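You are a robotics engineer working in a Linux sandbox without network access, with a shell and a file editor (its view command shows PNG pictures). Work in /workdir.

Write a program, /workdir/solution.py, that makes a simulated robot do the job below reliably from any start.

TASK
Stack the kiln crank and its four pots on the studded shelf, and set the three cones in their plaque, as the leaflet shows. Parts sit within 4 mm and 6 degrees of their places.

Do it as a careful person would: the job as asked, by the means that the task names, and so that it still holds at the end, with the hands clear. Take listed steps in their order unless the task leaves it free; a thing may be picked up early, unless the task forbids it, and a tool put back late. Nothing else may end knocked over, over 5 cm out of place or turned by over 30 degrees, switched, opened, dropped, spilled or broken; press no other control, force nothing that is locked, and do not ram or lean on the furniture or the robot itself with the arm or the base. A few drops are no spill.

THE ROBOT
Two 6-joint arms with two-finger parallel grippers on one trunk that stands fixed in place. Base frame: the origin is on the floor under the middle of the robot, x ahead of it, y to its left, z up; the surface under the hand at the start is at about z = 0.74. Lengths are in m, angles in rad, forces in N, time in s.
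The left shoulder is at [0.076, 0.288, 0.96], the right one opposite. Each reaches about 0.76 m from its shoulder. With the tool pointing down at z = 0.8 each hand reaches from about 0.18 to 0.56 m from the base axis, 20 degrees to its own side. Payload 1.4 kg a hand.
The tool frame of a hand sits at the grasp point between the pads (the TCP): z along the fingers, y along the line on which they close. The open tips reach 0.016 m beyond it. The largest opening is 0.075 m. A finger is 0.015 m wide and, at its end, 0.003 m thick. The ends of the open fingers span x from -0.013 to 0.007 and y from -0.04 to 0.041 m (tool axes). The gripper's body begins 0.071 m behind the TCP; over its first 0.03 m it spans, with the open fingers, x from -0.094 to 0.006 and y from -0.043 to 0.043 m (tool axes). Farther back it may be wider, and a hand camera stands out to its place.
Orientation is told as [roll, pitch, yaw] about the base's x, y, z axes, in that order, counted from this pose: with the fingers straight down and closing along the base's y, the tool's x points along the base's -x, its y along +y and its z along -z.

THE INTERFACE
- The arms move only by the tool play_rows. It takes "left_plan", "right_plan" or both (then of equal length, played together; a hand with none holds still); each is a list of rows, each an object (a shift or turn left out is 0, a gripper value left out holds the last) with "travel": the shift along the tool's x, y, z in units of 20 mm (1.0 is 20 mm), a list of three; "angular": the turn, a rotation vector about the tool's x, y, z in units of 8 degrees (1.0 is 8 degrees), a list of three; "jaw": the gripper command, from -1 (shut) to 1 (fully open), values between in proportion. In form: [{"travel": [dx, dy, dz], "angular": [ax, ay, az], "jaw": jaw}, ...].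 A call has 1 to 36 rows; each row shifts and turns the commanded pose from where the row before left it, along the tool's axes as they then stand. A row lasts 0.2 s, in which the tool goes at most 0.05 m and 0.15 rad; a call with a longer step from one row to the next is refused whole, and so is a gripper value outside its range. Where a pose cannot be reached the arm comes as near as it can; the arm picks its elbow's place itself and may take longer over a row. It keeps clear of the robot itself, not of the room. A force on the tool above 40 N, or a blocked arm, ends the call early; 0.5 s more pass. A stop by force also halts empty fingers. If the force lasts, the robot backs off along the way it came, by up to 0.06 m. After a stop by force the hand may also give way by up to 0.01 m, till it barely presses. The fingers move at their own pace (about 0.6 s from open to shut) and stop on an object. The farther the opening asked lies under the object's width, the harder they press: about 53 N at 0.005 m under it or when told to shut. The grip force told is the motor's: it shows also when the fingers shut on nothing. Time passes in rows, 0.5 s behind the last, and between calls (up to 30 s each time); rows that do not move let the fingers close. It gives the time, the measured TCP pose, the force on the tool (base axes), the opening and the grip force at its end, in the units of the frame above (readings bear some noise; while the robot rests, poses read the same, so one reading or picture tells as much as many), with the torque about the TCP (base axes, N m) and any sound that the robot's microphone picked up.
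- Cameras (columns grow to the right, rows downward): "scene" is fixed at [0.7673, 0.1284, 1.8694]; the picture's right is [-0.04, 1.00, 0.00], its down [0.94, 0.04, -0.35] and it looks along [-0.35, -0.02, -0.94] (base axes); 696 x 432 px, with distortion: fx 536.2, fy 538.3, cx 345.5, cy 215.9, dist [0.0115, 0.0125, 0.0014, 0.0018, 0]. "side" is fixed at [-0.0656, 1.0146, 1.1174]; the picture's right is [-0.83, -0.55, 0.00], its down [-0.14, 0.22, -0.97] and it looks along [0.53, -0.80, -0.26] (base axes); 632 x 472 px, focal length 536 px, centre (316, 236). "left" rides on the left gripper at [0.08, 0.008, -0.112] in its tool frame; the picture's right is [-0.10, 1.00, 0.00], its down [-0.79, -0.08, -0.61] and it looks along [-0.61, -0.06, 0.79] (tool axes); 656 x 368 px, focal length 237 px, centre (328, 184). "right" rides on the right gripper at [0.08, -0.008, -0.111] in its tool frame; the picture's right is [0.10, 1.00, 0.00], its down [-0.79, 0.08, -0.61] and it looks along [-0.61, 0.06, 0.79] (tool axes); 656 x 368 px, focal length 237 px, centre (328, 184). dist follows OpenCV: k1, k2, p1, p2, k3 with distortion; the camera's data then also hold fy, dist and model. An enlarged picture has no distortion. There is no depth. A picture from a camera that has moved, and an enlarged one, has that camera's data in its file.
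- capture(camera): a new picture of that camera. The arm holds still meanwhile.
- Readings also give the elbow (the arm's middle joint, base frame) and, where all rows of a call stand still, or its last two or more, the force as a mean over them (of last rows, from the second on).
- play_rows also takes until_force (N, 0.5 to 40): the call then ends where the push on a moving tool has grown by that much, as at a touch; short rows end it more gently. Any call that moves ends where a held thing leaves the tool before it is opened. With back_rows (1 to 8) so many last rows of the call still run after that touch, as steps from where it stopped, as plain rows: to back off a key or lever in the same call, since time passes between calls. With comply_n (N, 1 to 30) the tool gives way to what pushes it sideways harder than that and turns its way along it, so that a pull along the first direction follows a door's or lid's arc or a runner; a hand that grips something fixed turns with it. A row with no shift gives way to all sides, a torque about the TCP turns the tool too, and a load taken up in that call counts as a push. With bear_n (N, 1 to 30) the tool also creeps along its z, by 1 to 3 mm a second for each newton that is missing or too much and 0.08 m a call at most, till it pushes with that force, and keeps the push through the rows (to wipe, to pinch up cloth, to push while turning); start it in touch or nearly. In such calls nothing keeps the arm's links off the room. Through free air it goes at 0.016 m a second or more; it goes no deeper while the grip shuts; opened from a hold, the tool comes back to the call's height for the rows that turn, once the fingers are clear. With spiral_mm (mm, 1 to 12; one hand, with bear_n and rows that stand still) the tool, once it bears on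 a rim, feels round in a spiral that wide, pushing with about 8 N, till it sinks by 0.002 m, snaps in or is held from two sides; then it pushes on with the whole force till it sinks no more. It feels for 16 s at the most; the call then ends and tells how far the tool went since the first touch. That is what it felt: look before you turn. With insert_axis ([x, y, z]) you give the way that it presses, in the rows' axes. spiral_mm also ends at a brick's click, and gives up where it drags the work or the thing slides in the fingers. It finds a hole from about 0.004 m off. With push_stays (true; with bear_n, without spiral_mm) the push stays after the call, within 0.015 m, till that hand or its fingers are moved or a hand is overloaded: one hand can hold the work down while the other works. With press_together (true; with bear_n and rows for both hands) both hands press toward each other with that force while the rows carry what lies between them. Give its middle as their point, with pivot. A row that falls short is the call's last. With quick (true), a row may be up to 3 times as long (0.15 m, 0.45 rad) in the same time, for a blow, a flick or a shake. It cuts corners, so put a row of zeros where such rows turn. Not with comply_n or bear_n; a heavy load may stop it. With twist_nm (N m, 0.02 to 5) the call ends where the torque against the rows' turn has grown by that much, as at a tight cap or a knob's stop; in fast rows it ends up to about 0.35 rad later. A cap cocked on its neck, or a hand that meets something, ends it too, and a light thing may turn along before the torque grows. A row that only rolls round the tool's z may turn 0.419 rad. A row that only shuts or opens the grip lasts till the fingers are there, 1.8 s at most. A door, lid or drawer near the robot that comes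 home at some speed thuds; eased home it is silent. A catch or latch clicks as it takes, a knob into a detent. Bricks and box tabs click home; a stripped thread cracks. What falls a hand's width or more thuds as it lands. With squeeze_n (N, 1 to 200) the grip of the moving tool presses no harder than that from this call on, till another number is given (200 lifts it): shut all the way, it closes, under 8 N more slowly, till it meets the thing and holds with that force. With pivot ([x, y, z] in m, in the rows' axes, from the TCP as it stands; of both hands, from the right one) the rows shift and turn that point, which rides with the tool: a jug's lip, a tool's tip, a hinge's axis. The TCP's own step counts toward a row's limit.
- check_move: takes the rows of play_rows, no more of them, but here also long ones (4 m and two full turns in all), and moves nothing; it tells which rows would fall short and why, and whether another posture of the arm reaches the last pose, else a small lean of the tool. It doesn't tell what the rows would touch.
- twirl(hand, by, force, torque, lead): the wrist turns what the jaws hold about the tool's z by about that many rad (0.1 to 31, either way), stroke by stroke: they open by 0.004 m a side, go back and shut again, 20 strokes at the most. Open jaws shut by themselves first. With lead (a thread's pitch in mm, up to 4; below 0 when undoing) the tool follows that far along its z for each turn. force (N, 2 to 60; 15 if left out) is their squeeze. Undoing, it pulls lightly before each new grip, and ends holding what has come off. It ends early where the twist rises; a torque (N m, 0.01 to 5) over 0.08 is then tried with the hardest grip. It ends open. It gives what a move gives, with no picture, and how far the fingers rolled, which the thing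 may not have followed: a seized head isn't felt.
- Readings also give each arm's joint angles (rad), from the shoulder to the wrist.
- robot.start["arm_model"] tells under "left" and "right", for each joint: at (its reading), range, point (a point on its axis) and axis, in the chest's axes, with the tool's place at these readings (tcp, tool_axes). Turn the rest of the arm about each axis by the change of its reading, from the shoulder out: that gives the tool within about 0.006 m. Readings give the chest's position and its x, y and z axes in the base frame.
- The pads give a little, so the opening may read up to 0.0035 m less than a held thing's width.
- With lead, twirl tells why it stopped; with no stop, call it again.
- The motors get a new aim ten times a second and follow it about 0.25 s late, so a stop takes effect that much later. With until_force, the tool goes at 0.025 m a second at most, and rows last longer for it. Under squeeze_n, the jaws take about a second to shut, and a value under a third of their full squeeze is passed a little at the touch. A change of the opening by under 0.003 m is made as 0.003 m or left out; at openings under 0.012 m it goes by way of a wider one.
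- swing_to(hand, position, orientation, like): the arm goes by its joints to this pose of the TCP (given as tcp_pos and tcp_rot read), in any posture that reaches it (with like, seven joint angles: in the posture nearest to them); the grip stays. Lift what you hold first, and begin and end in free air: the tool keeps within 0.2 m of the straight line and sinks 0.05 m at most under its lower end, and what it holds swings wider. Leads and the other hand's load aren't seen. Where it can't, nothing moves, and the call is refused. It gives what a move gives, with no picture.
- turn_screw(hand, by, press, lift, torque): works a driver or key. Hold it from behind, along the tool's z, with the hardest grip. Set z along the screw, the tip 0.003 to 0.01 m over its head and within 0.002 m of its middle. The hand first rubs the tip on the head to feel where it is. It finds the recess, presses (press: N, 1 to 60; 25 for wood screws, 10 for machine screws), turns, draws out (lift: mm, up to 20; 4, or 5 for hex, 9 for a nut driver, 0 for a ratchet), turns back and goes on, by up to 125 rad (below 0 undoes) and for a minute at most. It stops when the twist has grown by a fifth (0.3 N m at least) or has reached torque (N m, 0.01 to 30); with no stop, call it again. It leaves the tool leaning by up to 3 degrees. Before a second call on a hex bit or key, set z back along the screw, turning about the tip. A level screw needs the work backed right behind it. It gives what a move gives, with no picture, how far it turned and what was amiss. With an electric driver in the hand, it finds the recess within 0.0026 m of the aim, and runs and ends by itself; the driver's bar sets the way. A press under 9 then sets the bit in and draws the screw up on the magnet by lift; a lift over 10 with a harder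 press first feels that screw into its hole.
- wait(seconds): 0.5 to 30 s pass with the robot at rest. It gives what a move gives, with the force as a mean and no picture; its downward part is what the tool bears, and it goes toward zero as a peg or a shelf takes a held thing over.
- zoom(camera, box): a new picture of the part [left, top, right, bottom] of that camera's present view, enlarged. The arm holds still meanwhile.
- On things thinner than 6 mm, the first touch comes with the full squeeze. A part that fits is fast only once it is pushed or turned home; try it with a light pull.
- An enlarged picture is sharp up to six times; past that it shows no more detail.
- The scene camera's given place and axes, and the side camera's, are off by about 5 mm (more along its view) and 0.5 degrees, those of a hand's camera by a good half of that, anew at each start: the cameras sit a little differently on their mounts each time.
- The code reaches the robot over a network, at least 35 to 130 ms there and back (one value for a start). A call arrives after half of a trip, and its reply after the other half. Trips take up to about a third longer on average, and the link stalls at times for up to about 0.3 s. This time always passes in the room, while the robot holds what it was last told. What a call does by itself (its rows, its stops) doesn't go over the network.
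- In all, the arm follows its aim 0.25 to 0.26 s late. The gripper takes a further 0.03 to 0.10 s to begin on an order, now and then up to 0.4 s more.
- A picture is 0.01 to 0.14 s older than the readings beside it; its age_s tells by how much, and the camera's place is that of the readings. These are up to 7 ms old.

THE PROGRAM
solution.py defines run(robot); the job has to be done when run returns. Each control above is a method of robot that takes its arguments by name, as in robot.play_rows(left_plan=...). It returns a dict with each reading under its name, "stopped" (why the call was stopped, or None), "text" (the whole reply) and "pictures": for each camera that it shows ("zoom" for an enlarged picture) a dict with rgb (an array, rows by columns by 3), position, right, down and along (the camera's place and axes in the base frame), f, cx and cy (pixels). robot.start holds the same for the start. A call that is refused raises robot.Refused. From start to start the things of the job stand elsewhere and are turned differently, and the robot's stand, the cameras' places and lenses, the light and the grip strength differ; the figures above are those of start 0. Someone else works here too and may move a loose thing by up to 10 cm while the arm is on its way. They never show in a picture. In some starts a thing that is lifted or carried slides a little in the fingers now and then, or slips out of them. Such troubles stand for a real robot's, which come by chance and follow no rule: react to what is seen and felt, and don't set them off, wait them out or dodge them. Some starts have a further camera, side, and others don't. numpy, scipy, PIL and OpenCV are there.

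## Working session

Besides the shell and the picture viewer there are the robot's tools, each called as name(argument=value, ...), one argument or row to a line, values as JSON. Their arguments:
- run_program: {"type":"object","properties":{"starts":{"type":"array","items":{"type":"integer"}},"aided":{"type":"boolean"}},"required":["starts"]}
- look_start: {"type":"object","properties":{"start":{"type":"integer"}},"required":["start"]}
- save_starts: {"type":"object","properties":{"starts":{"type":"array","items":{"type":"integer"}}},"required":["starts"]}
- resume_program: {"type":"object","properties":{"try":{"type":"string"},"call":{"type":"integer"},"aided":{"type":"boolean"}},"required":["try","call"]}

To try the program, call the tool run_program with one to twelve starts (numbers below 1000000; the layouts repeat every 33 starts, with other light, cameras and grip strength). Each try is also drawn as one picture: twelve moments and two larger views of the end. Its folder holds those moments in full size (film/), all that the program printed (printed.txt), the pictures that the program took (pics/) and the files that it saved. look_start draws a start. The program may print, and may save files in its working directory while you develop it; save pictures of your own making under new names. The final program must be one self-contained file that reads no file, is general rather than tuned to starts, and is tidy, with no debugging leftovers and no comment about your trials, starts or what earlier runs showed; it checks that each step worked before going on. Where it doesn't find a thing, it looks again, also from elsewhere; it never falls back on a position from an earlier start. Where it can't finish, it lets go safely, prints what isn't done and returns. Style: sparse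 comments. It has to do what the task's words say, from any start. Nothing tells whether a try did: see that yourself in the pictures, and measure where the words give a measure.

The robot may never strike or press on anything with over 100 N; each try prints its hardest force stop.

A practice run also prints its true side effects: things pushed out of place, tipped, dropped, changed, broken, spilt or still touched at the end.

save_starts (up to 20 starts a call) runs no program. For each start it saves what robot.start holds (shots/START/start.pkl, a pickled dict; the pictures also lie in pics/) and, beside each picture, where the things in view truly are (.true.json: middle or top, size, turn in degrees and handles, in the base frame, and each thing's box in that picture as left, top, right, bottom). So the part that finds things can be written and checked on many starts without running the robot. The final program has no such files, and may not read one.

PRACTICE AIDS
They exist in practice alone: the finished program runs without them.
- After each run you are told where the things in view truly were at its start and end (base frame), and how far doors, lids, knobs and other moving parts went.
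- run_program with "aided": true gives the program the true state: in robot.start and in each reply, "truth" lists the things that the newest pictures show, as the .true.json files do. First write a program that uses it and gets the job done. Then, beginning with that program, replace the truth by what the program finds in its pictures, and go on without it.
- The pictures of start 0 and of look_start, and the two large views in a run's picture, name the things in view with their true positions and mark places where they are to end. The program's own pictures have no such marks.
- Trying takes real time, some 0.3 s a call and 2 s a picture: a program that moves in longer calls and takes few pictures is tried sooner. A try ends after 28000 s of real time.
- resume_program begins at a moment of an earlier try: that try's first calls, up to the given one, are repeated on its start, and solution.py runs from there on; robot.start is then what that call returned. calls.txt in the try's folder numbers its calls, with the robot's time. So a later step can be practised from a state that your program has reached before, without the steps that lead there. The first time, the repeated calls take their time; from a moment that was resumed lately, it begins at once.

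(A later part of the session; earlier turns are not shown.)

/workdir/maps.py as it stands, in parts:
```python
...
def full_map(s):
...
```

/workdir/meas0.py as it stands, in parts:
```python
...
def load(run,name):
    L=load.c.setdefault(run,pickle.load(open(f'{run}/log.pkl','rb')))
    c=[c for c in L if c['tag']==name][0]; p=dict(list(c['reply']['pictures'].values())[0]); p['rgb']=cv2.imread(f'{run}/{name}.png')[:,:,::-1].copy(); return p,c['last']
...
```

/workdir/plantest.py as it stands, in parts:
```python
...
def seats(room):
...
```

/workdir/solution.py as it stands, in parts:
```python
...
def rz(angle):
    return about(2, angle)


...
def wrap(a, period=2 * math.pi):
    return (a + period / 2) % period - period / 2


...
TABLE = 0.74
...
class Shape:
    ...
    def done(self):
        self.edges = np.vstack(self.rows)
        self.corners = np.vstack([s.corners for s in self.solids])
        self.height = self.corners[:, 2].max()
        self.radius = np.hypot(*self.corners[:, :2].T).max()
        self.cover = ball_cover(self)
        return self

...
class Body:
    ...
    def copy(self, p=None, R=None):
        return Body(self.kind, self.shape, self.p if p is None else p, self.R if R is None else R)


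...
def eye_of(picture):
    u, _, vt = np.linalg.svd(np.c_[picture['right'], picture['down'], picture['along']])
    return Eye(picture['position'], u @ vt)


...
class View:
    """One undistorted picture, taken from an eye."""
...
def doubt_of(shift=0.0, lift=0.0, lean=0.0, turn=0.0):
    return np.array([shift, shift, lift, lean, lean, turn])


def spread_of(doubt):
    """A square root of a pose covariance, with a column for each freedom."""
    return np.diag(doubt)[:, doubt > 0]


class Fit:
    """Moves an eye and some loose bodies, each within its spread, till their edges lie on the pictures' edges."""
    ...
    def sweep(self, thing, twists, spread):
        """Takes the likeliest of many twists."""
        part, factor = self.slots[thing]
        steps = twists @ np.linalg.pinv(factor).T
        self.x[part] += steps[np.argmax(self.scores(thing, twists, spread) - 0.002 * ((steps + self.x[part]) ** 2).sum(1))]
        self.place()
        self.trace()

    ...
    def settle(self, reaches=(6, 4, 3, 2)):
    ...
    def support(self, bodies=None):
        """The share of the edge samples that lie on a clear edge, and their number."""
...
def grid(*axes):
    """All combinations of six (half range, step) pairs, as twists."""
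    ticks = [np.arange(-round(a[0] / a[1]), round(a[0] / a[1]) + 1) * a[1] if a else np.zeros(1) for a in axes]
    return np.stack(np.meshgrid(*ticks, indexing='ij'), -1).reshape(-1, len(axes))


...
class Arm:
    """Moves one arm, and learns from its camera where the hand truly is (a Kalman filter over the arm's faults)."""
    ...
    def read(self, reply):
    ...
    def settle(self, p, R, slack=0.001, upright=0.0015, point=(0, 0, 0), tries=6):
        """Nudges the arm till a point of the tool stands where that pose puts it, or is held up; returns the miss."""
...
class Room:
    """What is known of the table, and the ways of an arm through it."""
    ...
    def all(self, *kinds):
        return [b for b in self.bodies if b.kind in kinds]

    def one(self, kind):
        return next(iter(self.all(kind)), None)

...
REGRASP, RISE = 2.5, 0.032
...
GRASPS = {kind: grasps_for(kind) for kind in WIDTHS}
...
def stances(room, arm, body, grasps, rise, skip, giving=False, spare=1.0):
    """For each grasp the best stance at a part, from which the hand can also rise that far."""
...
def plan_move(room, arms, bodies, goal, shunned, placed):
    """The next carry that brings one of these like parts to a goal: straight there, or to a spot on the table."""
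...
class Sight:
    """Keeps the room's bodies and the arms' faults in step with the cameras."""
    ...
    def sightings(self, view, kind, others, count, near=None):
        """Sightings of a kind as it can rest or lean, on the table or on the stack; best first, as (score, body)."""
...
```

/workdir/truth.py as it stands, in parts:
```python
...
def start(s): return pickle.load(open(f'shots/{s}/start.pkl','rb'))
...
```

View /workdir/tmp/b.png

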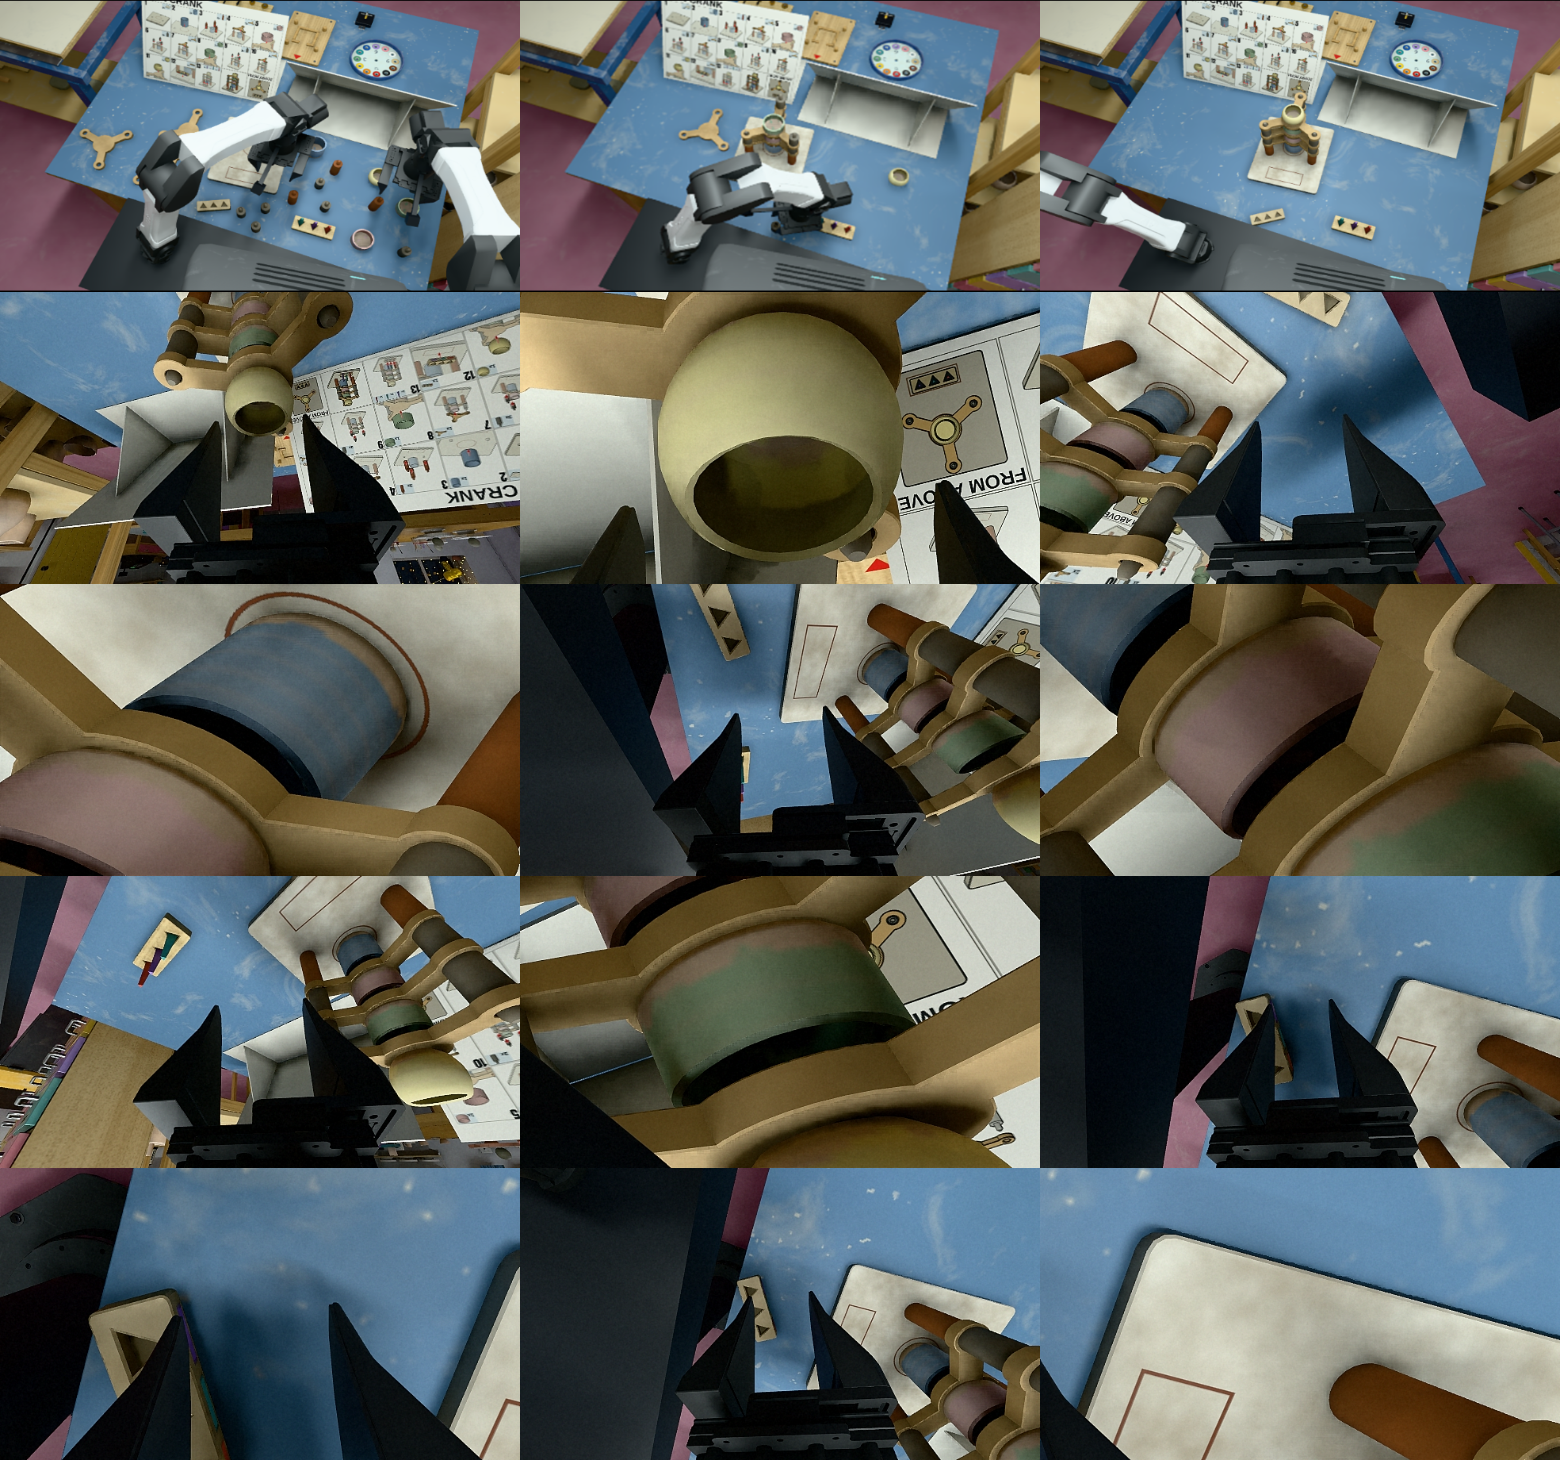

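```bash
cd /workdir && cat > t467.py <<'E'
exec(open('plantest.py').read().split('for s in map')[0])
import json
j=json.load(open('runs/049_start467/pics/000_scene.json'))
def hit(u,v,z=TABLE+0.012):
    d=np.array(j['along'])+(u-j['cx'])/j['f']*np.array(j['right'])+(v-j['cy'])/j['fy']*np.array(j['down']); p=np.array(j['position']); return p+d*(z-p[2])/d[2]
k=696/640
a,b_=hit(261*k,302*k),hit(298*k,292*k); mid=(a+b_)/2; print('ends',a,b_,'mid',mid,'yaw',math.degrees(math.atan2(*(b_-a)[1::-1])))
s=5
class Rb: start=start(s)
arms=[Arm(Rb,'left'),Arm(Rb,'right')]; c,B=full_map(s); room=Room(c); room.bodies=B; done=[]
for goal,rise in seats(room):
    b=[b for b in room.all(goal.kind) if b not in done][0]
    if goal.kind!='plaque': b.p,b.R=goal.p,goal.R; done.append(b); continue
    print('plaque was',b.p,math.degrees(b.yaw),'goal',goal.p,math.degrees(goal.yaw))
    y=math.atan2(*(b_-a)[1::-1]); y+=math.pi*round(wrap(b.yaw-y)/math.pi)
    for dx in (0,-0.01,0.01):
        b.p,b.R=np.r_[mid[:2]+[dx,0],TABLE],rz(y); t=time.time()
        tk=[len(stances(room,A,b,GRASPS['plaque'],0.03,[b])) for A in arms]; gv=[len(stances(room,A,goal,GRASPS['plaque'],RISE,[b],True)) for A in arms]
        m=plan_move(room,arms,[b],goal,[],[]); print(dx,math.degrees(y),'takes',tk,'gives',gv,m and (m.cost,m.goal is goal),'%.1fs'%(time.time()-t))
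    break
E
timeout 100 python t467.py; grep -n "is not where it was" -B32 -A12 solution.py; sed -n 2433,2500p solution.py
```

```text
ends [0.1823 0.2315 0.752 ] [0.2291 0.1645 0.752 ] mid [0.2057 0.198  0.752 ] yaw -55.03968321743825
plaque was [0.2387 0.2462 0.74  ] 114.41891833749878 goal [0.352 0.2   0.756] -85.0
0 124.96031678256176 takes [30, 24] gives [57, 39] (np.float64(9.786522198961372), True) 0.2s
-0.01 124.96031678256176 takes [19, 13] gives [57, 39] (np.float64(9.383476023283489), True) 0.1s
0.01 124.96031678256176 takes [41, 39] gives [57, 39] (np.float64(0.5735606223419012), False) 0.2s
2131-    def peer(self, arm, spots, weights):
2132-        """Looks at points from a good place; returns the fit and how well each point was seen."""
2133-        for q, seen in self.sight.vantages(arm, spots, weights)[:6]:
2134-            if self.travel(arm, q):
2135-                return self.sight.look(arm), seen
2136-        return None, np.zeros(len(spots))
2137-
2138-    def begin(self):
2139-        """Maps the table and lets each arm find itself in that map."""
2140-        sight, room = self.sight, self.room
2141-        for arm in self.arms[::-1]:
2142-            self.park(arm)
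2143-        sight.survey()
2144-        spots = lifted(spots_in(room.area, 0.03), TABLE + 0.02)
2145-        unseen = np.ones(len(spots))
2146-        for arm in self.arms:
2147-            sight.find_mount(arm)
2148-            good = 0
2149-            for _ in range(7):
2150-                known = np.exp(-(cdist(spots, [b.p for b in room.bodies] + [[9, 9, 9]]) / 0.06) ** 2).sum(1)
2151-                fit, seen = self.peer(arm, spots, unseen * (0.3 + np.minimum(known, 2)))
2152-                unseen *= 1 - (0.8 if fit else 0.4) * seen
2153-                if fit:
2154-                    sight.scan(fit.views[0], list(sight.missing()), blockers=fit.riders)
2155-                    good += 1
2156-                if good == 3:
2157-                    break
2158-            else:
2159-                raise Trouble(f'the {arm.hand} camera shows nothing known')
2160-        room.furnish(room.corner, np.mean([arm.x[PART['base']][:3] for arm in self.arms], 0))
2161-
2162-    def review(self):
2163:        """Looks for what is missing, and for what is not where it was."""
2164-        sight, room = self.sight, self.room
2165-        spots = lifted(spots_in(room.area, 0.025), TABLE + 0.02)
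2166-        unseen, against = np.ones(len(spots)), {}
2167-        for attempt in range(12):
2168-            if not sight.missing():
2169-                sight.lost = []
2170-            if not sight.suspects and sight.missing() in ({}, self.unfound):
2171-                return
2172-            suspects = list(sight.suspects)
2173-            if attempt == 0:
2174-                camera, fit = self.busy.hand, sight.look(self.busy)
2175-            elif attempt == 1:
2176-                for arm in (self.busy, self.other(self.busy)):
2177-                    self.park(arm)
2178-                camera, fit = 'scene', sight.overview()
2179-            else:
2180-                hints = [b.p + 0.02 * UP for b in suspects]
2181-                pts = np.vstack([spots] + hints)
2182-                near = np.exp(-(cdist(spots, hints + [b.p for b in sight.lost] + [[9, 9, 9]]) / 0.12) ** 2).sum(1)
2183-                weights = np.r_[unseen * (0.05 + near), [40] * len(hints)]
2184-                arm = max((a for a in self.arms if a.held is None),
2185-                          key=lambda a: weights @ np.exp(-(cdist(pts, [arm_root(a.hand)])[:, 0] / 0.4) ** 2))
2186-                camera, (fit, seen) = arm.hand, self.peer(arm, pts, weights)
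2187-                unseen *= 1 - 0.8 * seen[:len(spots)]
2188-            if fit:
2189-                for body in suspects if attempt or fit.support()[0] > 0.4 else ():
2190-                    share, count = fit.support([body])
2191-                    against[body] = against.get(body, 0) + count * (count > 15 and share < 0.4)
2192-                    if body in sight.suspects and against[body] > 65:
2193-                        sight.lose(body)
2194-                guesses = sight.lost + [goal for goal, part in self.steps() if part is None]
2195-                sight.hunt(camera, fit.views[0], fit.riders, guesses if attempt else [])
2196-        sight.suspects.clear()
2197-        self.unfound = sight.missing()
2198-
2199-    def check(self, arm, focus, target=None):
2200-        """A close look that has to agree with the map."""
2201-        fit = self.sight.look(arm, focus, target) or self.sight.look(arm, focus, target)
2202-        if fit is None:
2203-            raise Trouble(f'the {arm.hand} camera does not show what was expected')
2204-        for body in self.sight.suspects:
2205-            if np.linalg.norm(body.p - arm.tool()[0]) < 0.1 + body.shape.radius:
2206:                raise Trouble(f'the {body.kind} is not where it was')
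2207-        return fit
2208-
2209-    def pick(self, move):
2210-        take, body, planned = move.take, move.body, move.body.copy()
2211-        arm, grasp, up = take.arm, take.grasp, rise_for(body) * UP
2212-        p, R = take.tool_at(body)
2213-        self.go(arm, arm.joints(p + up, R), grasp.openings[0])
2214-
2215-        def sight_on():
2216-            body.doubt = standing_doubt(body, 0.002, 0.03)
2217-            self.check(arm, [body], body)
2218-            if np.linalg.norm(body.p - planned.p) > 0.005 or np.linalg.norm(log(body.R @ planned.R.T)) > 0.2:
    def recover(self):
        """After a setback: finds out what the hands hold, and lifts the busy one clear."""
        reply, self.unfound = self.robot.wait(seconds=1.5), {}
        for arm in self.arms:
            arm.read(reply)
            if arm.held is not None and arm.width < EMPTY:
                self.sight.lose(arm.held)
                arm.held = None
        if self.move is not None:
            self.move.setbacks += 1
            self.shunned = self.shunned[-3:] + [self.move.take]
        arm = self.busy
        p, R = arm.tool()
        for height in (0.08, 0.06, 0.04, 0.025) if p[2] < TABLE + 0.26 else ():
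            path = arm.rough_joints(p + np.linspace(0, height, 7)[:, None] * UP, R)
            if within(path, 0.02).all():
                gaps = self.room.sweep_gaps(arm, path, arm.width, self.other(arm))[1]
                if gaps.min() > min(gaps[0] - 0.002, 0.002):
                    return arm.shift(p + height * UP, R)

    def confirm(self):
        """A last look from above, with the hands clear."""
        for arm in (self.busy, self.other(self.busy)):
            self.park(arm)
        self.sight.overview()
        self.review()
        return self.unfinished() is None

    def unfinished(self):
        """The kind of the first part that is not in its place."""
        return next((goal.kind for goal, part in self.steps() if part is None), None)

    def work(self):
        """Goes on till the job is done, or till setbacks pile up with no headway."""
        begun, troubled, setbacks, furthest = False, False, 0, 0
        for _ in range(160):
            try:
                if troubled:
                    troubled = False
                    self.recover()
                if not begun:
                    self.begin()
                    begun = True
                self.review()
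                if not self.advance() and self.confirm():
                    return
                seated = sum(part is not None for _, part in self.steps())
                setbacks, furthest = setbacks * (seated <= furthest), max(furthest, seated)
            except Trouble as trouble:
                print('Setback:', trouble)
                troubled, setbacks = True, setbacks + 1
                if setbacks > 10:
                    return

    def let_go(self, arm):
        """Leaves what a hand still holds on the nearest clear spot, or else on what lies below it on the table."""
        body = arm.held
        grasp = self.move.take.grasp.as_held(arm.load)
        for spot in self.refuges(body, body.p):
            for give in stances(self.room, arm, spot, [grasp], RISE, [body], True, 0.0).values():
                with suppress(Trouble):
                    self.place(give, lambda: self.room.socketed(spot))
                if arm.held is None:
                    return
        if not self.room.on_table(middle_of(body), body.shape.radius):
            p, R = self.move.take.tool_at(self.move.origin)
            self.go(arm, arm.joints(p + rise_for(body) * UP, R))
        for _ in range(3):  # the joints' friction can pass for a touch
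```

```bash
cd /workdir && grep -n "    def lose" -A22 solution.py; grep -n "    def hunt" -A75 solution.py; grep -n "    def missing" -A10 solution.py; grep -n "    def furnish" -A22 solution.py; grep -n "    def look" -A60 solution.py
```

```text
1787:    def lose(self, body):
1788-        for gone in [body] + self.room.cones_in(body, self.carried()):
1789-            self.room.bodies.remove(gone)
1790-            self.suspects.discard(gone)
1791-            self.lost.append(gone)
1792-
1793-    def overview(self):
1794-        """The scene camera's view, lined up with the map; marks the bodies that it doesn't show."""
1795-        view, bodies = self.mosaic(), self.room.bodies
1796-        fit = Fit([view], bodies, {b: spread_of(b.doubt) for b in bodies}, spread_of(doubt_of(0.002, 0.004, 0.003, 0.002)))
1797-        fit.settle()
1798-        self.suspect(b for b in bodies for share, count in [fit.support([b])] if share < 0.25 and count > 20)
1799-        return fit
1800-
1801-    def close_up(self, camera, view, body):
1802-        """An enlarged view of a body, from where another view was taken."""
1803-        lens = self.lenses[camera]
1804-        uv = pixels_in(lens, view.eye, body.at(body.shape.corners))
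1805-        times = float(np.clip((lens[2] / (1.8 * np.ptp(uv, axis=0) + 16)).min(), 1.6, 5))
1806-        return View(self.picture(camera, zoom_box(lens, (uv.min(0) + uv.max(0)) / 2, times)), view.eye, view.table_tint())
1807-
1808-    def sightings(self, view, kind, others, count, near=None):
1809-        """Sightings of a kind as it can rest or lean, on the table or on the stack; best first, as (score, body)."""
1827:    def hunt(self, camera, view, blockers, guesses):
1828-        """Adds the missing bodies that a view shows, at a guess or anywhere, if an enlarged picture bears them out."""
1829-        self.scan(view, [kind for kind in self.missing() if kind in ('shelf', 'rack', *CONES)], blockers=blockers)
1830-        for kind, count in self.missing().items():
1831-            others = self.room.bodies + list(blockers)
1832-            likely = [b.copy() for b in guesses if b.kind == kind and self.room.bears(b) and not clashes(b, others)]
1833-            leads = [(judge(view, b, others, 0.004), b) for b in likely]
1834-            leads += self.sightings(view, kind, others, count)[:count + 2] if kind in RESTS else []
1835-            for score, lead in leads:
1836-                others = self.room.bodies + list(blockers)
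1837-                if score > SURE - 0.1 and kind in self.missing() and not clashes(lead, others):
1838-                    close = self.close_up(camera, view, lead)
1839-                    rivals = self.sightings(close, kind, others, 1, lead.p) if kind in RESTS else []
1840-                    score, body = max([(judge(close, lead, others, 0.003), lead)] + rivals, key=lambda f: f[0])
1841-                    if score > SURE:
1842-                        body = right_end_up(close, body, others) if kind in POTS and body.lean > LEVEL else body
1843-                        self.admit(body)
1844-                        self.refound.add(body)
1845-
1846-    def scan(self, view, kinds, least=SURE, blockers=()):
1847-        """Adds the missing bodies of these kinds that a view shows."""
1848-        room = self.room
1849-        for kind in kinds:
1850-            count = self.missing().get(kind, 0)
1851-            if count and kind not in CONES:
1852-                for score, body in search(view, kind, room.area, room.bodies + list(blockers), count)[:count]:
1853-                    if score > least:
1854-                        self.admit(body)
1855-        for holder in room.all(*SOCKETS) if set(kinds) & {*CONES, *SOCKETS} else ():
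1856-            self.scan_cones(view, holder, blockers)
1857-
1858-    def scan_cones(self, view, holder, blockers):
1859-        """Tells the cones in a holder by colour, and which way round a rack stands."""
1860-        room, kinds, options = self.room, [k for k in CONES if k in self.missing()], []
1861-        unsure = holder.kind == 'rack' and not room.cones_in(holder)
1862-        for turn in (0, math.pi)[:1 + unsure] if kinds and holder.lean < 0.1 else ():
1863-            turned = holder.copy(R=holder.R @ rz(turn))
1864-            free = room.free_sockets(turned)
1865-            order = max(permutations(free + [None] * (len(kinds) - len(free)), len(kinds)), key=lambda ps: sum(
1866-                likeness(view, k, p + PROBES[k]).mean() for k, p in zip(kinds, ps) if p is not None))
1867-            cones = [Body(k, SHAPES[k], p, turned.R) for k, p in zip(kinds, order) if p is not None]
1868-            scores = [judge(view, b, room.bodies + cones + list(blockers), 0.003, 0.1) for b in cones]
1869-            options.append((sum(scores), turned.R, [b for b, score in zip(cones, scores) if score > 0.4]))
1870-        _, R, cones = max(options, key=lambda o: o[0], default=(0, None, []))
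1871-        for body in cones:
1872-            holder.R = R
1873-            self.admit(room.socketed(body))
1874-
1875-    def find_mount(self, arm):
1876-        """Learns how the hand camera sits from the fingers' edges."""
1877-        eye = Eye(*arm.lens_pose())
1878-        view = View(self.picture(arm.hand, zoom_box(arm.lens, arm.lens[1], 2)), eye)
1879-        eye.p = eye.p + UP
1880-        root = np.diag(SIZES[PART['mount']])
1881-        fit = Fit([view], [Body('fingers', make_finger_edges(arm.width), UP)], {}, root, gap=2)
1882-        fit.sweep(eye, grid((0.01, 0.001), (0.007, 0.001), (0.01, 0.001), 0, 0, 0), 4)
1883-        if fit.settle((6, 5, 4, 3, 2, 2)).support()[0] < 0.4:
1884-            return False
1885-        arm.learn(np.eye(len(arm.x))[PART['mount']], root, fit.twist(eye), fit.covariance(eye))
1886-        return True
1887-
1888-    def align(self, arm, view, root):
1889-        """Fits the map and what the hand holds to a view from the hand's camera."""
1890-        arm.carry()
1891-        eye, held, (p, R) = view.eye, arm.held, arm.tool()
1892-        riders = [Body('gripper', make_gripper(arm.width), p, R)]
1893-        bodies = [b for b in self.room.bodies if np.linalg.norm(b.p - eye.p) < 0.55]
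1894-        loose = {b: spread_of(b.doubt) for b in bodies}
1895-        if held is not None:
1896-            loose[held] = grip_twists(arm) * (CONE_PLAY if held.kind in CONES else PLAY)
1897-            riders.append(held)
1898-        fit = Fit([view], bodies, loose, root, riders[:1], riders, gap=3)
1899-        if held is not None:
1900-            fit.anchor(held, p + R @ arm.gripped[0], R @ arm.gripped[1])
1901-        if blur_of(root) > LOST:
1902-            fit.sweep(eye, grid(0, 0, 0, *[(0.12, 0.02)] * 3), 6)
1775:    def missing(self):
1776-        counts = {**COUNTS, **dict.fromkeys(CONES, 1)}
1777-        return {kind: n - len(self.room.all(kind)) for kind, n in counts.items() if n > len(self.room.all(kind))}
1778-
1779-    def admit(self, body):
1780-        body.doubt = standing_doubt(body, 0.002, 0.03)
1781-        self.room.bodies.append(body)
1782-
1783-    def suspect(self, bodies):
1784-        """Marks bodies as maybe gone; one with a stack on it cannot be."""
1785-        self.suspects.update(b for b in bodies if b.kind in SOCKETS or not self.room.over(b, self.carried()))
1316:    def furnish(self, corner, stand):
1317-        self.corner = np.array(corner)
1318-        self.area = np.c_[self.corner, self.corner + BENCH]
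1319-        self.fixed = [Solid(f + np.r_[self.corner, 0]) for f in FURNITURE] + [Solid(f + stand) for f in TRUNK]
1320-
1321-    def all(self, *kinds):
1322-        return [b for b in self.bodies if b.kind in kinds]
1323-
1324-    def one(self, kind):
1325-        return next(iter(self.all(kind)), None)
1326-
1327-    def over(self, body, skip=()):
1328-        """The bodies that stand on one, or above it."""
1329-        return [b for b in self.bodies if b not in skip and b.p[2] > body.p[2] + 0.003
1330-                and math.dist(b.p[:2], body.p[:2]) < max(b.shape.radius, body.shape.radius)]
1331-
1332-    def bears(self, body):
1333-        """Whether the table or a part of the stack lies right under a body, and a prop at it if it slants."""
1334-        feet = body.at(STUDS if body.kind == 'setter' else [body.shape.height / 2 * UP])
1335-        feet[:, 2] = lowest(body) - 0.004
1336-        if propped(body) and self.gaps(np.c_[body.at(body.shape.cover[:, :3]), body.shape.cover[:, 3]][None]).min() > 0.005:
1337-            return False
1338-        if grounded(body):
1944:    def look(self, arm, focus=(), target=None):
1945-        """Corrects the arm, what it holds and the bodies in view from its camera; a focus is also seen enlarged."""
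1946-        picture, held = self.steady_picture(arm), arm.held
1947-        eye, root, J = arm.expect()
1948-        cones = {b: self.room.cones_in(b, [held]) for b in self.room.bodies if b is not held}
1949-        seated = sum(cones.values(), [])
1950-        fit = self.align(arm, View(picture, eye), root)
1951-        standing = [b for b in fit.bodies if b is not held]
1952-        near = [b for b in standing if b not in seated and np.linalg.norm(b.p - eye.p) < 0.28 and blur_of(root) < LOST]
1953-        for body in near:
1954-            self.chase(fit, body, cones[body], target in (body, *cones[body]))
1955-        if focus:
1956-            uv = pixels_in(arm.lens, eye, np.vstack([b.at(b.shape.corners) for b in focus]))
1957-            times = float(np.clip((arm.lens[2] / (np.ptp(uv, axis=0) + 16)).min(), 1.6, 4))
1958-            box = zoom_box(arm.lens, (uv.min(0) + uv.max(0)) / 2, times)
1959-            fit.views.append(View(self.picture(arm.hand, box), eye))
1960-            fit.again((6, 4, 3, 2))
1961-        for body in (b for b in near if b.kind in SOCKETS):
1962-            self.flip(fit, body, cones[body], target in (body, *cones[body]))
1963-        if target in self.refound and (target.kind in POTS or target.kind in PILLARS and target.lean > FALLEN):
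1964-            self.upend(fit, target)
1965-        slid = held is not None and self.follow_slide(fit, arm)
1966-        astray = [b for b in standing for share, count in [fit.support([b])]
1967-                  if share < 0.35 and count > 30 and np.linalg.norm(b.p - eye.p) < 0.4]
1968-        if astray:
1969-            fit.without(astray)
1970-        share, count = fit.support([b for b in standing if b not in astray])
1971-        proven = share >= 0.5 and count >= 60 * (1 + len(astray))
1972-        if not proven and (blur_of(root) > LOST or len(astray) > 2 or (count >= 60 and share < 0.45)):
1973-            fit.undo()
1974-            self.suspect(astray if blur_of(root) < LOST else ())
1975-            return None
1976-        arm.learn(J, root, fit.twist(eye), fit.covariance(eye))
1977-        if held is not None:
1978-            arm.hold(held, slid)
1979-        self.suspect(astray)
1980-        for body in standing:
1981-            share, count = fit.support([body])
1982-            if share > 0.55 and count > 15:
1983-                self.suspects.discard(body)
1984-                body.doubt = np.maximum(np.sqrt(np.diag(fit.covariance(body))), FLOOR) * (body.doubt > 0)
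1985-        for cone in seated:  # it has little play in its socket
1986-            home = self.room.socketed(cone)
1987-            turn = wrap(cone.yaw - home.yaw, PERIODS[cone.kind])
1988-            cone.p, cone.R = toward(home.p, cone.p, 0.0005), rz(cone.yaw - turn + np.clip(turn, -0.03, 0.03))
1989-        return fit
1990-
1991-    def vantages(self, arm, spots, weights):
1992-        """Postures from which the hand camera sees most of these points, best first, with what each one sees."""
1993-        az, r, z, tilt, roll = (a.ravel() for a in np.meshgrid(
1994-            np.arange(-1.4, 1.5, 0.2), (0.16, 0.23, 0.3, 0.38, 0.46), (0.88, 0.94, 1.01), (-0.3, 0, 0.3), (-0.9, 0, 0.9)))
1995-        R = rz(az) @ ry(-tilt) @ rz(roll) @ R0
1996-        p = arm_root(arm.hand) * [1, 1, 0] + np.c_[r * np.cos(az), r * np.sin(az), z]
1997-        q = arm.rough_joints(p, R)
1998-        usable = within(q, 0.1)
1999-        p, R, q = p[usable], R[usable], q[usable]
2000-        at, axes = arm.lens_pose()
2001-        c = (spots - (p + R @ at)[:, None]) @ (R @ axes)
2002-        uv = arm.lens[1] + arm.lens[0] * c[..., :2] / np.maximum(c[..., 2:], 1e-3)
2003-        far = np.linalg.norm(c, axis=2)
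2004-        seen = ((uv > 25) & (uv < arm.lens[2] - 25)).all(2) * np.clip((0.55 - far) / 0.25, 0, 1)
--
2344:        def lookouts():
2345-            if np.linalg.norm(self.busy.tool()[0] - part.p) < 0.12:
2346-                yield self.busy
2347-            found = [(seen.mean(), arm, q) for arm in self.arms
2348-                     for q, seen in self.sight.vantages(arm, spots, np.ones(len(spots)))]
2349-            for _, arm, q in sorted(found, key=lambda f: -f[0])[:12:3]:
2350-                if self.travel(arm, q):
2351-                    yield arm
2352-
2353-        for arm in lookouts():
2354-            part.doubt = standing_doubt(part, 0.002, 0.03)
2355-            fit = self.sight.look(arm, [part], part)
2356-            share, count = fit.support([part]) if fit else (0, 0)
2357-            if count > 60:
2358-                if share > 0.5 and self.loose().get(part):
2359-                    return
2360-                against += 1
2361-                if against == 2:
2362-                    return self.amiss.add(part)
2363-
2364-    def refuges(self, body, near):
2365-        """Places on the table near a point for the held part, turned as it was to be set down or as it was taken."""
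2366-        def far(spots):
2367-            return 3 * np.linalg.norm(spots - near, axis=1)
2368-
2369-        ends = [self.move.goal, self.move.origin]
2370-        for like in sorted(ends if self.move.setbacks < 2 else ends[::-1], key=grounded, reverse=True):
2371-            yield from free_spots(self.room, body, far, levelled(like))
2372-
2373-    def deliver(self, arm, index):
2374-        """Sets the held part in its place in the leaflet, or else on the table to be taken anew, as after a long slide."""
2375-        body, move, goal = arm.held, self.move, self.steps()[index][0]
2376-        grasp = move.take.grasp.as_held(arm.load)
2377-        poor = np.linalg.norm(grasp.p - move.take.p) > 0.012
2378-        poor &= 2 * np.linalg.norm(body.p - move.origin.p) < np.linalg.norm(body.p - move.goal.p)
2379-        home = move.goal if grounded(move.goal) and not poor else move.origin
2380-
2381-        def seat():
2382-            now = self.steps()
2383-            if len(now) <= index:
2384-                raise Trouble('the stack has come apart')
2385-            return now[index][0]
2386-
2387-        def options():
2388-            if home is move.origin and goal.kind == body.kind and move.setbacks < 3 and not poor:
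2389-                yield seat
2390-            for spot in self.refuges(body, middle_of(home)):
2391-                yield lambda: self.room.socketed(spot)
2392-
2393-        for option in options():
2394-            for give in stances(self.room, arm, option(), [grasp], RISE, [body], True, 0.0).values():
2395-                if option is seat and body.kind in ('setter', 'yellow'):
2396-                    self.shaken.update(b for b in self.loose() if body.kind == 'yellow' or not self.room.over(b, [body]))
2397-                return self.place(give, option)
2398-        raise Trouble(f'there is no place for the {body.kind}')
2399-
2400-    def advance(self):
2401-        """Takes or sets one part toward the leaflet's next open place; returns False when there is none."""
2402-        room, shelf = self.room, self.room.one('shelf')
2403-        if shelf is None:
2404-            raise Trouble('the shelf was not found')
```

```bash
cd /workdir && cat maps.py | head -30; grep -n "^class Job" -A62 solution.py; grep -n "^class Sight" -A22 solution.py;  grep -n "    def scan" -A50 solution.py; grep -n "def load_snap" -A22 dev.py devlib.py; cat runs/049_start467/pics/674_left.json
```

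```text
# full offline maps: truth + detections (made-up places for what was hidden)
from truth import *
from plan import *
def full_map(s):
    c,D=pickle.load(open(f'tmp/det{s}.pkl','rb')); B=truth(s); sh=[b for b in B if b.kind=='shelf'][0]
    if s==18: c=np.array([0.332,-0.288])+0*c; c=np.array([0.182,-0.488])+np.round((sh.p[:2]-[0.266,0.538]-[0.182,-0.488])/0.05)*0.05
    rng=np.random.default_rng(s)
    for k,home in(('rack',(0.09,0.34)),('plaque',(0.06,0.55)),('yellow',(0.12,0.12))):
        d=[Body(kk,SHAPES[kk],p,R) for kk,p,R in D if kk==k]
        def ok(b):
            W=b.at(b.shape.cover[:,:3]); return all(min(so.depth(o.local(W)).min() for so in o.shape.solids)>0.008 for o in B) and (W[:,:2]>c+0.005).all()
        while not d or not ok(d[0]): d=[Body(k,SHAPES[k],np.r_[c+home+rng.normal(0,0.05,2),TABLE],rz(-1.57+rng.normal(0,0.2) if k=='rack' else rng.uniform(0,6.3)))]
        B+=d[:1]
    rack=[b for b in B if b.kind=='rack'][0]
    B+=[Body(k,SHAPES[k],rack.at([x,0.002,0.005]),rack.R) for k,x in(('red',0.036),('purple',0),('teal',-0.036))]
    return c,B
2061:class Job:
2062-    def __init__(self, robot):
2063-        self.arms = [Arm(robot, hand) for hand in SIDE]
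2064-        self.sight = Sight(robot, self.arms)
2065-        self.room = self.sight.room
2066-        self.robot, self.busy, self.move, self.studs = robot, self.arms[0], None, None
2067-        self.rests, self.unfound, self.shunned, self.placed = {}, {}, [], []
2068-        self.amiss, self.shaken = set(), set()
2069-
2070-    def other(self, arm):
2071-        return self.arms[arm is self.arms[0]]
2072-
2073-    def park(self, arm):
2074-        """Takes an arm aside, out of the scene camera's way."""
2075-        if arm not in self.rests:
2076-            eye = self.sight.eye.p
2077-            rays = lifted(spots_in(self.room.area, 0.03), TABLE) - eye
2078-            rays /= np.linalg.norm(rays, axis=1)[:, None]
2079-
2080-            def shade(q):
2081-                balls = arm.balls(q[None], OPEN)[1][0, 2 * len(PADS) - 3:]
2082-                off = balls[:, :3] - eye
2083-                near = (off ** 2).sum(1) - (rays @ off.T) ** 2 < (balls[:, 3] + 0.015) ** 2
2084-                return near.any(1).mean() + 0.015 * np.linalg.norm(q - arm.q) + 0.1 * arm.pose(q)[0][0]
2085-
2086-            self.rests[arm] = sorted((q for q in arm.havens() if q[0] * SIDE[arm.hand] > 0.3), key=shade)
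2087-        for q in self.rests[arm]:
2088-            if np.abs(q - arm.q).max() < 0.06:
2089-                return
2090-            clear = self.room.sweep_gaps(arm, [q], arm.width, None)[1][0] > 0.019
2091-            path = clear and self.room.route(arm, q, self.other(arm), arm.width)
2092-            if path:
2093-                return arm.follow(path)
2094-        raise Trouble(f'the {arm.hand} arm has no way out')
2095-
2096-    def travel(self, arm, q):
2097-        """Moves an arm to a posture if there is a free way."""
2098-        self.park(self.other(arm))
2099-        path = self.room.route(arm, q, self.other(arm), arm.width)
2100-        if path:
2101-            self.busy = arm
2102-            arm.follow(path)
2103-        return bool(path)
2104-
2105-    def spread(self, arm, width):
2106-        """Brings the empty fingers to an opening, at a place where nothing is in their way."""
2107-        former = arm.width
2108-        for q in [arm.q] + arm.detours(arm.q) + arm.havens():
2109-            clear = self.room.sweep_gaps(arm, [q] * 5, np.linspace(width, former, 5), None)[1].min() > 0.005
2110-            if clear and (q is arm.q or self.travel(arm, q)):
2111-                arm.grip(width)
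2112-                if abs(arm.width - width) < 0.004:
2113-                    return
2114-                arm.grip(former)
2115-                break
2116-        raise Trouble(f'the {arm.hand} fingers are not free')
2117-
2118-    def go(self, arm, q, width=None):
2119-        """Brings an arm to a posture, and its empty fingers to an opening."""
2120-        self.park(self.other(arm))
2121-        self.busy = arm
2122-        if width is not None:
2123-            now, then = self.room.sweep_gaps(arm, [q, q], [arm.width, width], None)[1]
1720:class Sight:
1721-    """Keeps the room's bodies and the arms' faults in step with the cameras."""
1722-
1723-    def __init__(self, robot, arms):
1724-        self.robot, self.arms, self.scene = robot, arms, robot.start['pictures']['scene']
1725-        self.eye = eye_of(self.scene)
1726-        self.room = Room(find_corner(View(self.scene, self.eye)))
1727-        self.lenses = {'scene': lens_of(self.scene), **{arm.hand: arm.lens for arm in arms}}
1728-        self.suspects, self.refound, self.lost = set(), set(), []
1729-
1730-    def picture(self, camera, box=None):
1731-        if box is None:
1732-            return self.robot.capture(camera=camera)['pictures'][camera]
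1733-        return self.robot.zoom(camera=camera, box=box)['pictures']['zoom']
1734-
1735-    def steady_picture(self, arm):
1736-        """A picture from a hand's camera, taken once the arm has stopped creeping."""
1737-        for _ in range(3):
1738-            picture, (p, R) = self.picture(arm.hand), fk(arm.hand, arm.q)
1739-            if np.linalg.norm(p + R @ arm.camera[0] - picture['position']) < 0.002:
1740-                break
1741-            arm.pause(1)
1742-        return picture
1846:    def scan(self, view, kinds, least=SURE, blockers=()):
1847-        """Adds the missing bodies of these kinds that a view shows."""
1848-        room = self.room
1849-        for kind in kinds:
1850-            count = self.missing().get(kind, 0)
1851-            if count and kind not in CONES:
1852-                for score, body in search(view, kind, room.area, room.bodies + list(blockers), count)[:count]:
1853-                    if score > least:
1854-                        self.admit(body)
1855-        for holder in room.all(*SOCKETS) if set(kinds) & {*CONES, *SOCKETS} else ():
1856-            self.scan_cones(view, holder, blockers)
1857-
1858:    def scan_cones(self, view, holder, blockers):
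1859-        """Tells the cones in a holder by colour, and which way round a rack stands."""
1860-        room, kinds, options = self.room, [k for k in CONES if k in self.missing()], []
1861-        unsure = holder.kind == 'rack' and not room.cones_in(holder)
1862-        for turn in (0, math.pi)[:1 + unsure] if kinds and holder.lean < 0.1 else ():
1863-            turned = holder.copy(R=holder.R @ rz(turn))
1864-            free = room.free_sockets(turned)
1865-            order = max(permutations(free + [None] * (len(kinds) - len(free)), len(kinds)), key=lambda ps: sum(
1866-                likeness(view, k, p + PROBES[k]).mean() for k, p in zip(kinds, ps) if p is not None))
1867-            cones = [Body(k, SHAPES[k], p, turned.R) for k, p in zip(kinds, order) if p is not None]
1868-            scores = [judge(view, b, room.bodies + cones + list(blockers), 0.003, 0.1) for b in cones]
1869-            options.append((sum(scores), turned.R, [b for b, score in zip(cones, scores) if score > 0.4]))
1870-        _, R, cones = max(options, key=lambda o: o[0], default=(0, None, []))
1871-        for body in cones:
1872-            holder.R = R
1873-            self.admit(room.socketed(body))
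1874-
1875-    def find_mount(self, arm):
1876-        """Learns how the hand camera sits from the fingers' edges."""
1877-        eye = Eye(*arm.lens_pose())
1878-        view = View(self.picture(arm.hand, zoom_box(arm.lens, arm.lens[1], 2)), eye)
1879-        eye.p = eye.p + UP
1880-        root = np.diag(SIZES[PART['mount']])
1881-        fit = Fit([view], [Body('fingers', make_finger_edges(arm.width), UP)], {}, root, gap=2)
1882-        fit.sweep(eye, grid((0.01, 0.001), (0.007, 0.001), (0.01, 0.001), 0, 0, 0), 4)
1883-        if fit.settle((6, 5, 4, 3, 2, 2)).support()[0] < 0.4:
1884-            return False
1885-        arm.learn(np.eye(len(arm.x))[PART['mount']], root, fit.twist(eye), fit.covariance(eye))
1886-        return True
1887-
1888-    def align(self, arm, view, root):
1889-        """Fits the map and what the hand holds to a view from the hand's camera."""
1890-        arm.carry()
1891-        eye, held, (p, R) = view.eye, arm.held, arm.tool()
1892-        riders = [Body('gripper', make_gripper(arm.width), p, R)]
1893-        bodies = [b for b in self.room.bodies if np.linalg.norm(b.p - eye.p) < 0.55]
1894-        loose = {b: spread_of(b.doubt) for b in bodies}
1895-        if held is not None:
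1896-            loose[held] = grip_twists(arm) * (CONE_PLAY if held.kind in CONES else PLAY)
1897-            riders.append(held)
1898-        fit = Fit([view], bodies, loose, root, riders[:1], riders, gap=3)
1899-        if held is not None:
1900-            fit.anchor(held, p + R @ arm.gripped[0], R @ arm.gripped[1])
1901-        if blur_of(root) > LOST:
1902-            fit.sweep(eye, grid(0, 0, 0, *[(0.12, 0.02)] * 3), 6)
1903-            fit.sweep(eye, grid(*[(0.024, 0.012)] * 2, (0.012, 0.012), *[(0.04, 0.02)] * 3), 5)
1904-        if blur_of(root) > 0.006:
1905-            fit.sweep(eye, grid(*[(0.006, 0.006)] * 3, *[(0.03, 0.01)] * 3), 3)
1906-        return fit.settle((6, 5, 4, 3, 2))
1907-
1908-    def chase(self, fit, body, cones, wanted):
dev.py:122:def load_snap(run,n):
dev.py-123-    """the last snapshot at or before call n"""
dev.py-124-    fs=[f for f in sorted(glob.glob(run_dir(run)+'/snap/*.pkl')) if int(f[-8:-4])<=n]
dev.py-125-    if not fs: return None,0
dev.py-126-    job=U(open(fs[-1],'rb')).load()
dev.py-127-    job.__dict__.setdefault('studs',None); job.sight.__dict__.setdefault('refound',set()); job.__dict__.setdefault('amiss',set()); job.__dict__.setdefault('shaken',set()); [a.__dict__.setdefault('bearing',False) for a in job.arms]; job.sight.__dict__.setdefault('arms',job.arms); job.__dict__.setdefault('unfound',{}); job.sight.__dict__.setdefault('lenses',{'scene':lens_of(job.sight.scene),**{a.hand:a.lens for a in job.arms}}); job.shunned=[s for s in job.shunned if isinstance(s,Stance) and hasattr(s,'body')]; job.sight.lost=[b for b in job.sight.lost if isinstance(b,Body)]
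dev.py-128-    return job,int(fs[-1][-8:-4])
dev.py-129-def resumed(job):
dev.py-130-    def run(robot):
dev.py-131-        def make(r): J.Job=Job; job.begin=lambda:job.__dict__.pop('begin'); return job
dev.py-132-        J.Job=make
dev.py-133-        J.run(robot)
dev.py-134-    return run
dev.py-135-def main(robot,body=None,resume=None):
dev.py-136-    global OUT,ROBOT,T0
dev.py-137-    OUT=open('out.txt','w'); ROBOT=Tap(robot); TROUBLES[0]=0; T0=time.time()
dev.py-138-    if not getattr(J,'installed',0): install(); J.installed=1
dev.py-139-    if resume:
dev.py-140-        job,n=load_snap(*resume); assert n==resume[1],n; body=resumed(job); open('base.txt','w').write('%s %d'%resume)
dev.py-141-    try: (body or J.run)(ROBOT)
dev.py-142-    except End: print('dev abort')
dev.py-143-    except Exception: say(traceback.format_exc()); print(traceback.format_exc()[-300:])
dev.py-144-    say('took %.0fs'%(time.time()-T0))
{"position": [0.2343, 0.2819, 1.0058], "right": [0.9459, 0.321, -0.0466], "down": [0.32, -0.8999, 0.2963], "along": [0.0533, -0.2951, -0.954], "f": 237.3, "cx": 328.0, "cy": 184.0, "age_s": 0.031}
```

```bash
cd /workdir && sed -n 1808,1826p solution.py; sed -n 1908,1943p solution.py; cat > t467b.py <<'E'
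exec(open('plantest.py').read().split('for s in map')[0])
import json,cv2
from job import *
def pic(f):
    j=json.load(open(f[:-3]+'json')); j['rgb']=cv2.imread(f)[:,:,::-1].copy(); return j
s=5
class Rb: start=start(s)
arms=[Arm(Rb,'left'),Arm(Rb,'right')]; c,B=full_map(s); room=Room(c); room.bodies=B; done=[]
for goal,rise in seats(room):
    b=[b for b in room.all(goal.kind) if b not in done][0]
    if goal.kind=='plaque': break
    b.p,b.R=goal.p,goal.R; done.append(b)
sh=room.one('shelf'); print('shelf',sh.p,math.degrees(sh.yaw),'corner',c)
for n in (674,670,663):
    P=pic('runs/049_start467/pics/%d_left.png'%n); eye=eye_of(P); view=View(P,eye)
    fit=Fit([view],[sh]+done,{},spread_of(doubt_of(0.01,0.01,0.06,0.06)))
    fit.sweep(eye, grid(0, 0, 0, *[(0.12, 0.02)] * 3), 6); fit.sweep(eye, grid(*[(0.024, 0.012)] * 2, (0.012, 0.012), *[(0.04, 0.02)] * 3), 5); fit.sweep(eye, grid(*[(0.006, 0.006)] * 3, *[(0.03, 0.01)] * 3), 3); fit.settle((6,5,4,3,2))
    print(n,'fit',fit.support())
    S=Sight.__new__(Sight); S.room=room; S.arms=arms
    others=[o for o in B if o is not b]
    for score,l in S.sightings(view,'plaque',others,1)[:4]:
        b.p,b.R=l.p,l.R
        tk=[len(stances(room,A,b,GRASPS['plaque'],0.03,[b])) for A in arms]; m=plan_move(room,arms,[b],goal,[],[])
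        print('  %.2f'%score,l.p.round(4),'yaw %.0f lean %.2f'%(math.degrees(l.yaw),l.lean),tk,m and round(m.cost,1))
E
timeout 150 python t467b.py
```

```text
    def sightings(self, view, kind, others, count, near=None):
        """Sightings of a kind as it can rest or lean, on the table or on the stack; best first, as (score, body)."""
        room, found = self.room, []
        levels = [(TABLE, room.area)] + [(b.p[2] + top, b.p[:2, None] + [-r, r]) for base, top, r in LEDGES
                                         for b in room.all(base) if base != 'rack' or kind in CONES]
        if near is not None:
            levels = [(z, np.clip(near[:2, None] + [-0.11, 0.11], area[:, :1], area[:, 1:])) for z, area in levels]
        for (z, area), (height, R) in product(levels, RESTS[kind]):
            rest = Body(kind, SHAPES[kind], (z + height) * UP, R)
            found += [f for f in search(view, kind, area, others, count, rest) if room.bears(f[1])]
        if sum(score > CLEAR for score, _ in found) < count:
            height, R = RESTS[kind][:2][-1]
            for z, area in (level for level in levels if level[0] < TABLE + 0.02):
                leads = proposals(view, kind, area, Body(kind, SHAPES[kind], (z + height) * UP, R), 12)
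                leads = [b for b in leads if apart(view, b, others)][:count + 1]
                found += [(score, b) for score, b in (tip_up(view, lead, z, others) for lead in leads)
                          if apart(view, b, others) and room.bears(b)]
        return sorted(found, key=lambda f: -f[0])

    def chase(self, fit, body, cones, wanted):
        """Tries a standing body, with the cones in it, a little way off if it is wanted or fits badly."""
        share, count = fit.support([body])
        turn = (0.3, min(0.1, 0.0015 / body.shape.radius)) if body.doubt[5] else 0
        twists = grid(*[(0.026 if body.kind in POTS else 0.012, 0.0012)] * 2, 0, 0, 0, turn)
        if wanted:
            fit.leap(body, twists, 0.06, along=cones)
        elif share < 0.45 and count > 30:
            fit.leap(body, twists, 0.25 if count > 60 else 0.4, doubt_of(0.002, 0.002, 0.03, 0.03), cones)

    def flip(self, fit, holder, cones, wanted):
        """Tries a holder on the table the other way round, with each of its cones in its own socket."""
        share, count = fit.support(cones)
        if holder.lean < 0.1 and grounded(holder) and (share < 0.8 if wanted else share < 0.6 and count > 25):
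            shifts = {holder: np.zeros(3), **dict.fromkeys(cones, holder.R @ [0, -0.004, 0])}
            misfit = 1 - fit.support(shifts)[0]
            fit.attempt({b: np.r_[shift, math.pi * UP] for b, shift in shifts.items()}, max(0.3 * misfit, 0.04))

    def upend(self, fit, body):
        """Tries a round part that may have fallen the other end up."""
        return fit.attempt({body: np.r_[barrel(body.kind) * body.R[:, 2], math.pi * body.R[:, 1]]}, 0.05)

    def follow_slide(self, fit, arm):
        """Tries the held part at other places in the fingers; returns whether it lies at one."""
        held, (p, R), ways = arm.held, arm.tool(), grip_twists(arm)
        slid = fit.leap(held, SLIDES @ ways.T, 0.1)
        if held.kind == 'plaque':
            slid |= fit.leap(held, ROLLS @ ways.T, 0.1)
        if fit.support([held])[0] < 0.6:
            slid |= fit.leap(held, FAR_SLIDES @ ways.T, 0.2)
        if held in self.refound and held.kind in POTS + PILLARS:
            slid |= self.upend(fit, held)
        if held.kind in CONES and fit.support([held])[0] < 0.82:
            slid |= fit.attempt({held: np.r_[2 * R[:, 1] * ((p - held.p) @ R[:, 1]), math.pi * held.R[:, 2]]}, 0.1)
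        return slid

shelf [0.4541 0.2089 0.74  ] -85.0 corner [ 0.186 -0.338]
674 fit (np.float32(0.75264484), 786)
  0.65 [0.3695 0.287  0.74  ] yaw -175 lean 0.00 [0, 0] None
  0.46 [0.3623 0.2859 0.756 ] yaw -175 lean 0.00 [44, 3] 3.1
  0.43 [0.4275 0.1739 0.838 ] yaw 154 lean 0.00 [8, 0] 11.4
  0.41 [0.345  0.2365 0.7644] yaw 179 lean 0.52 [21, 0] 3.6
670 fit (np.float32(0.6937129), 469)
  0.59 [0.4099 0.2903 0.74  ] yaw -175 lean 0.00 [0, 0] None
  0.46 [0.3662 0.286  0.756 ] yaw -175 lean 0.00 [45, 2] 3.3
  0.38 [0.3424 0.2361 0.7637] yaw 174 lean 0.57 [17, 0] 3.3
  0.34 [0.4363 0.1709 0.756 ] yaw 155 lean 0.00 [0, 0] None
663 fit (np.float32(0.795144), 1109)
  0.46 [0.3796 0.2003 0.7722] yaw -80 lean 0.57 [118, 64] None
  0.40 [0.348  0.2368 0.7634] yaw 178 lean 0.48 [27, 0] 1.9
  0.40 [0.3405 0.2404 0.7769] yaw 177 lean 0.48 [30, 0] 1.7
  0.39 [0.4388 0.1679 0.89  ] yaw -36 lean 0.00 [0, 0] None
```

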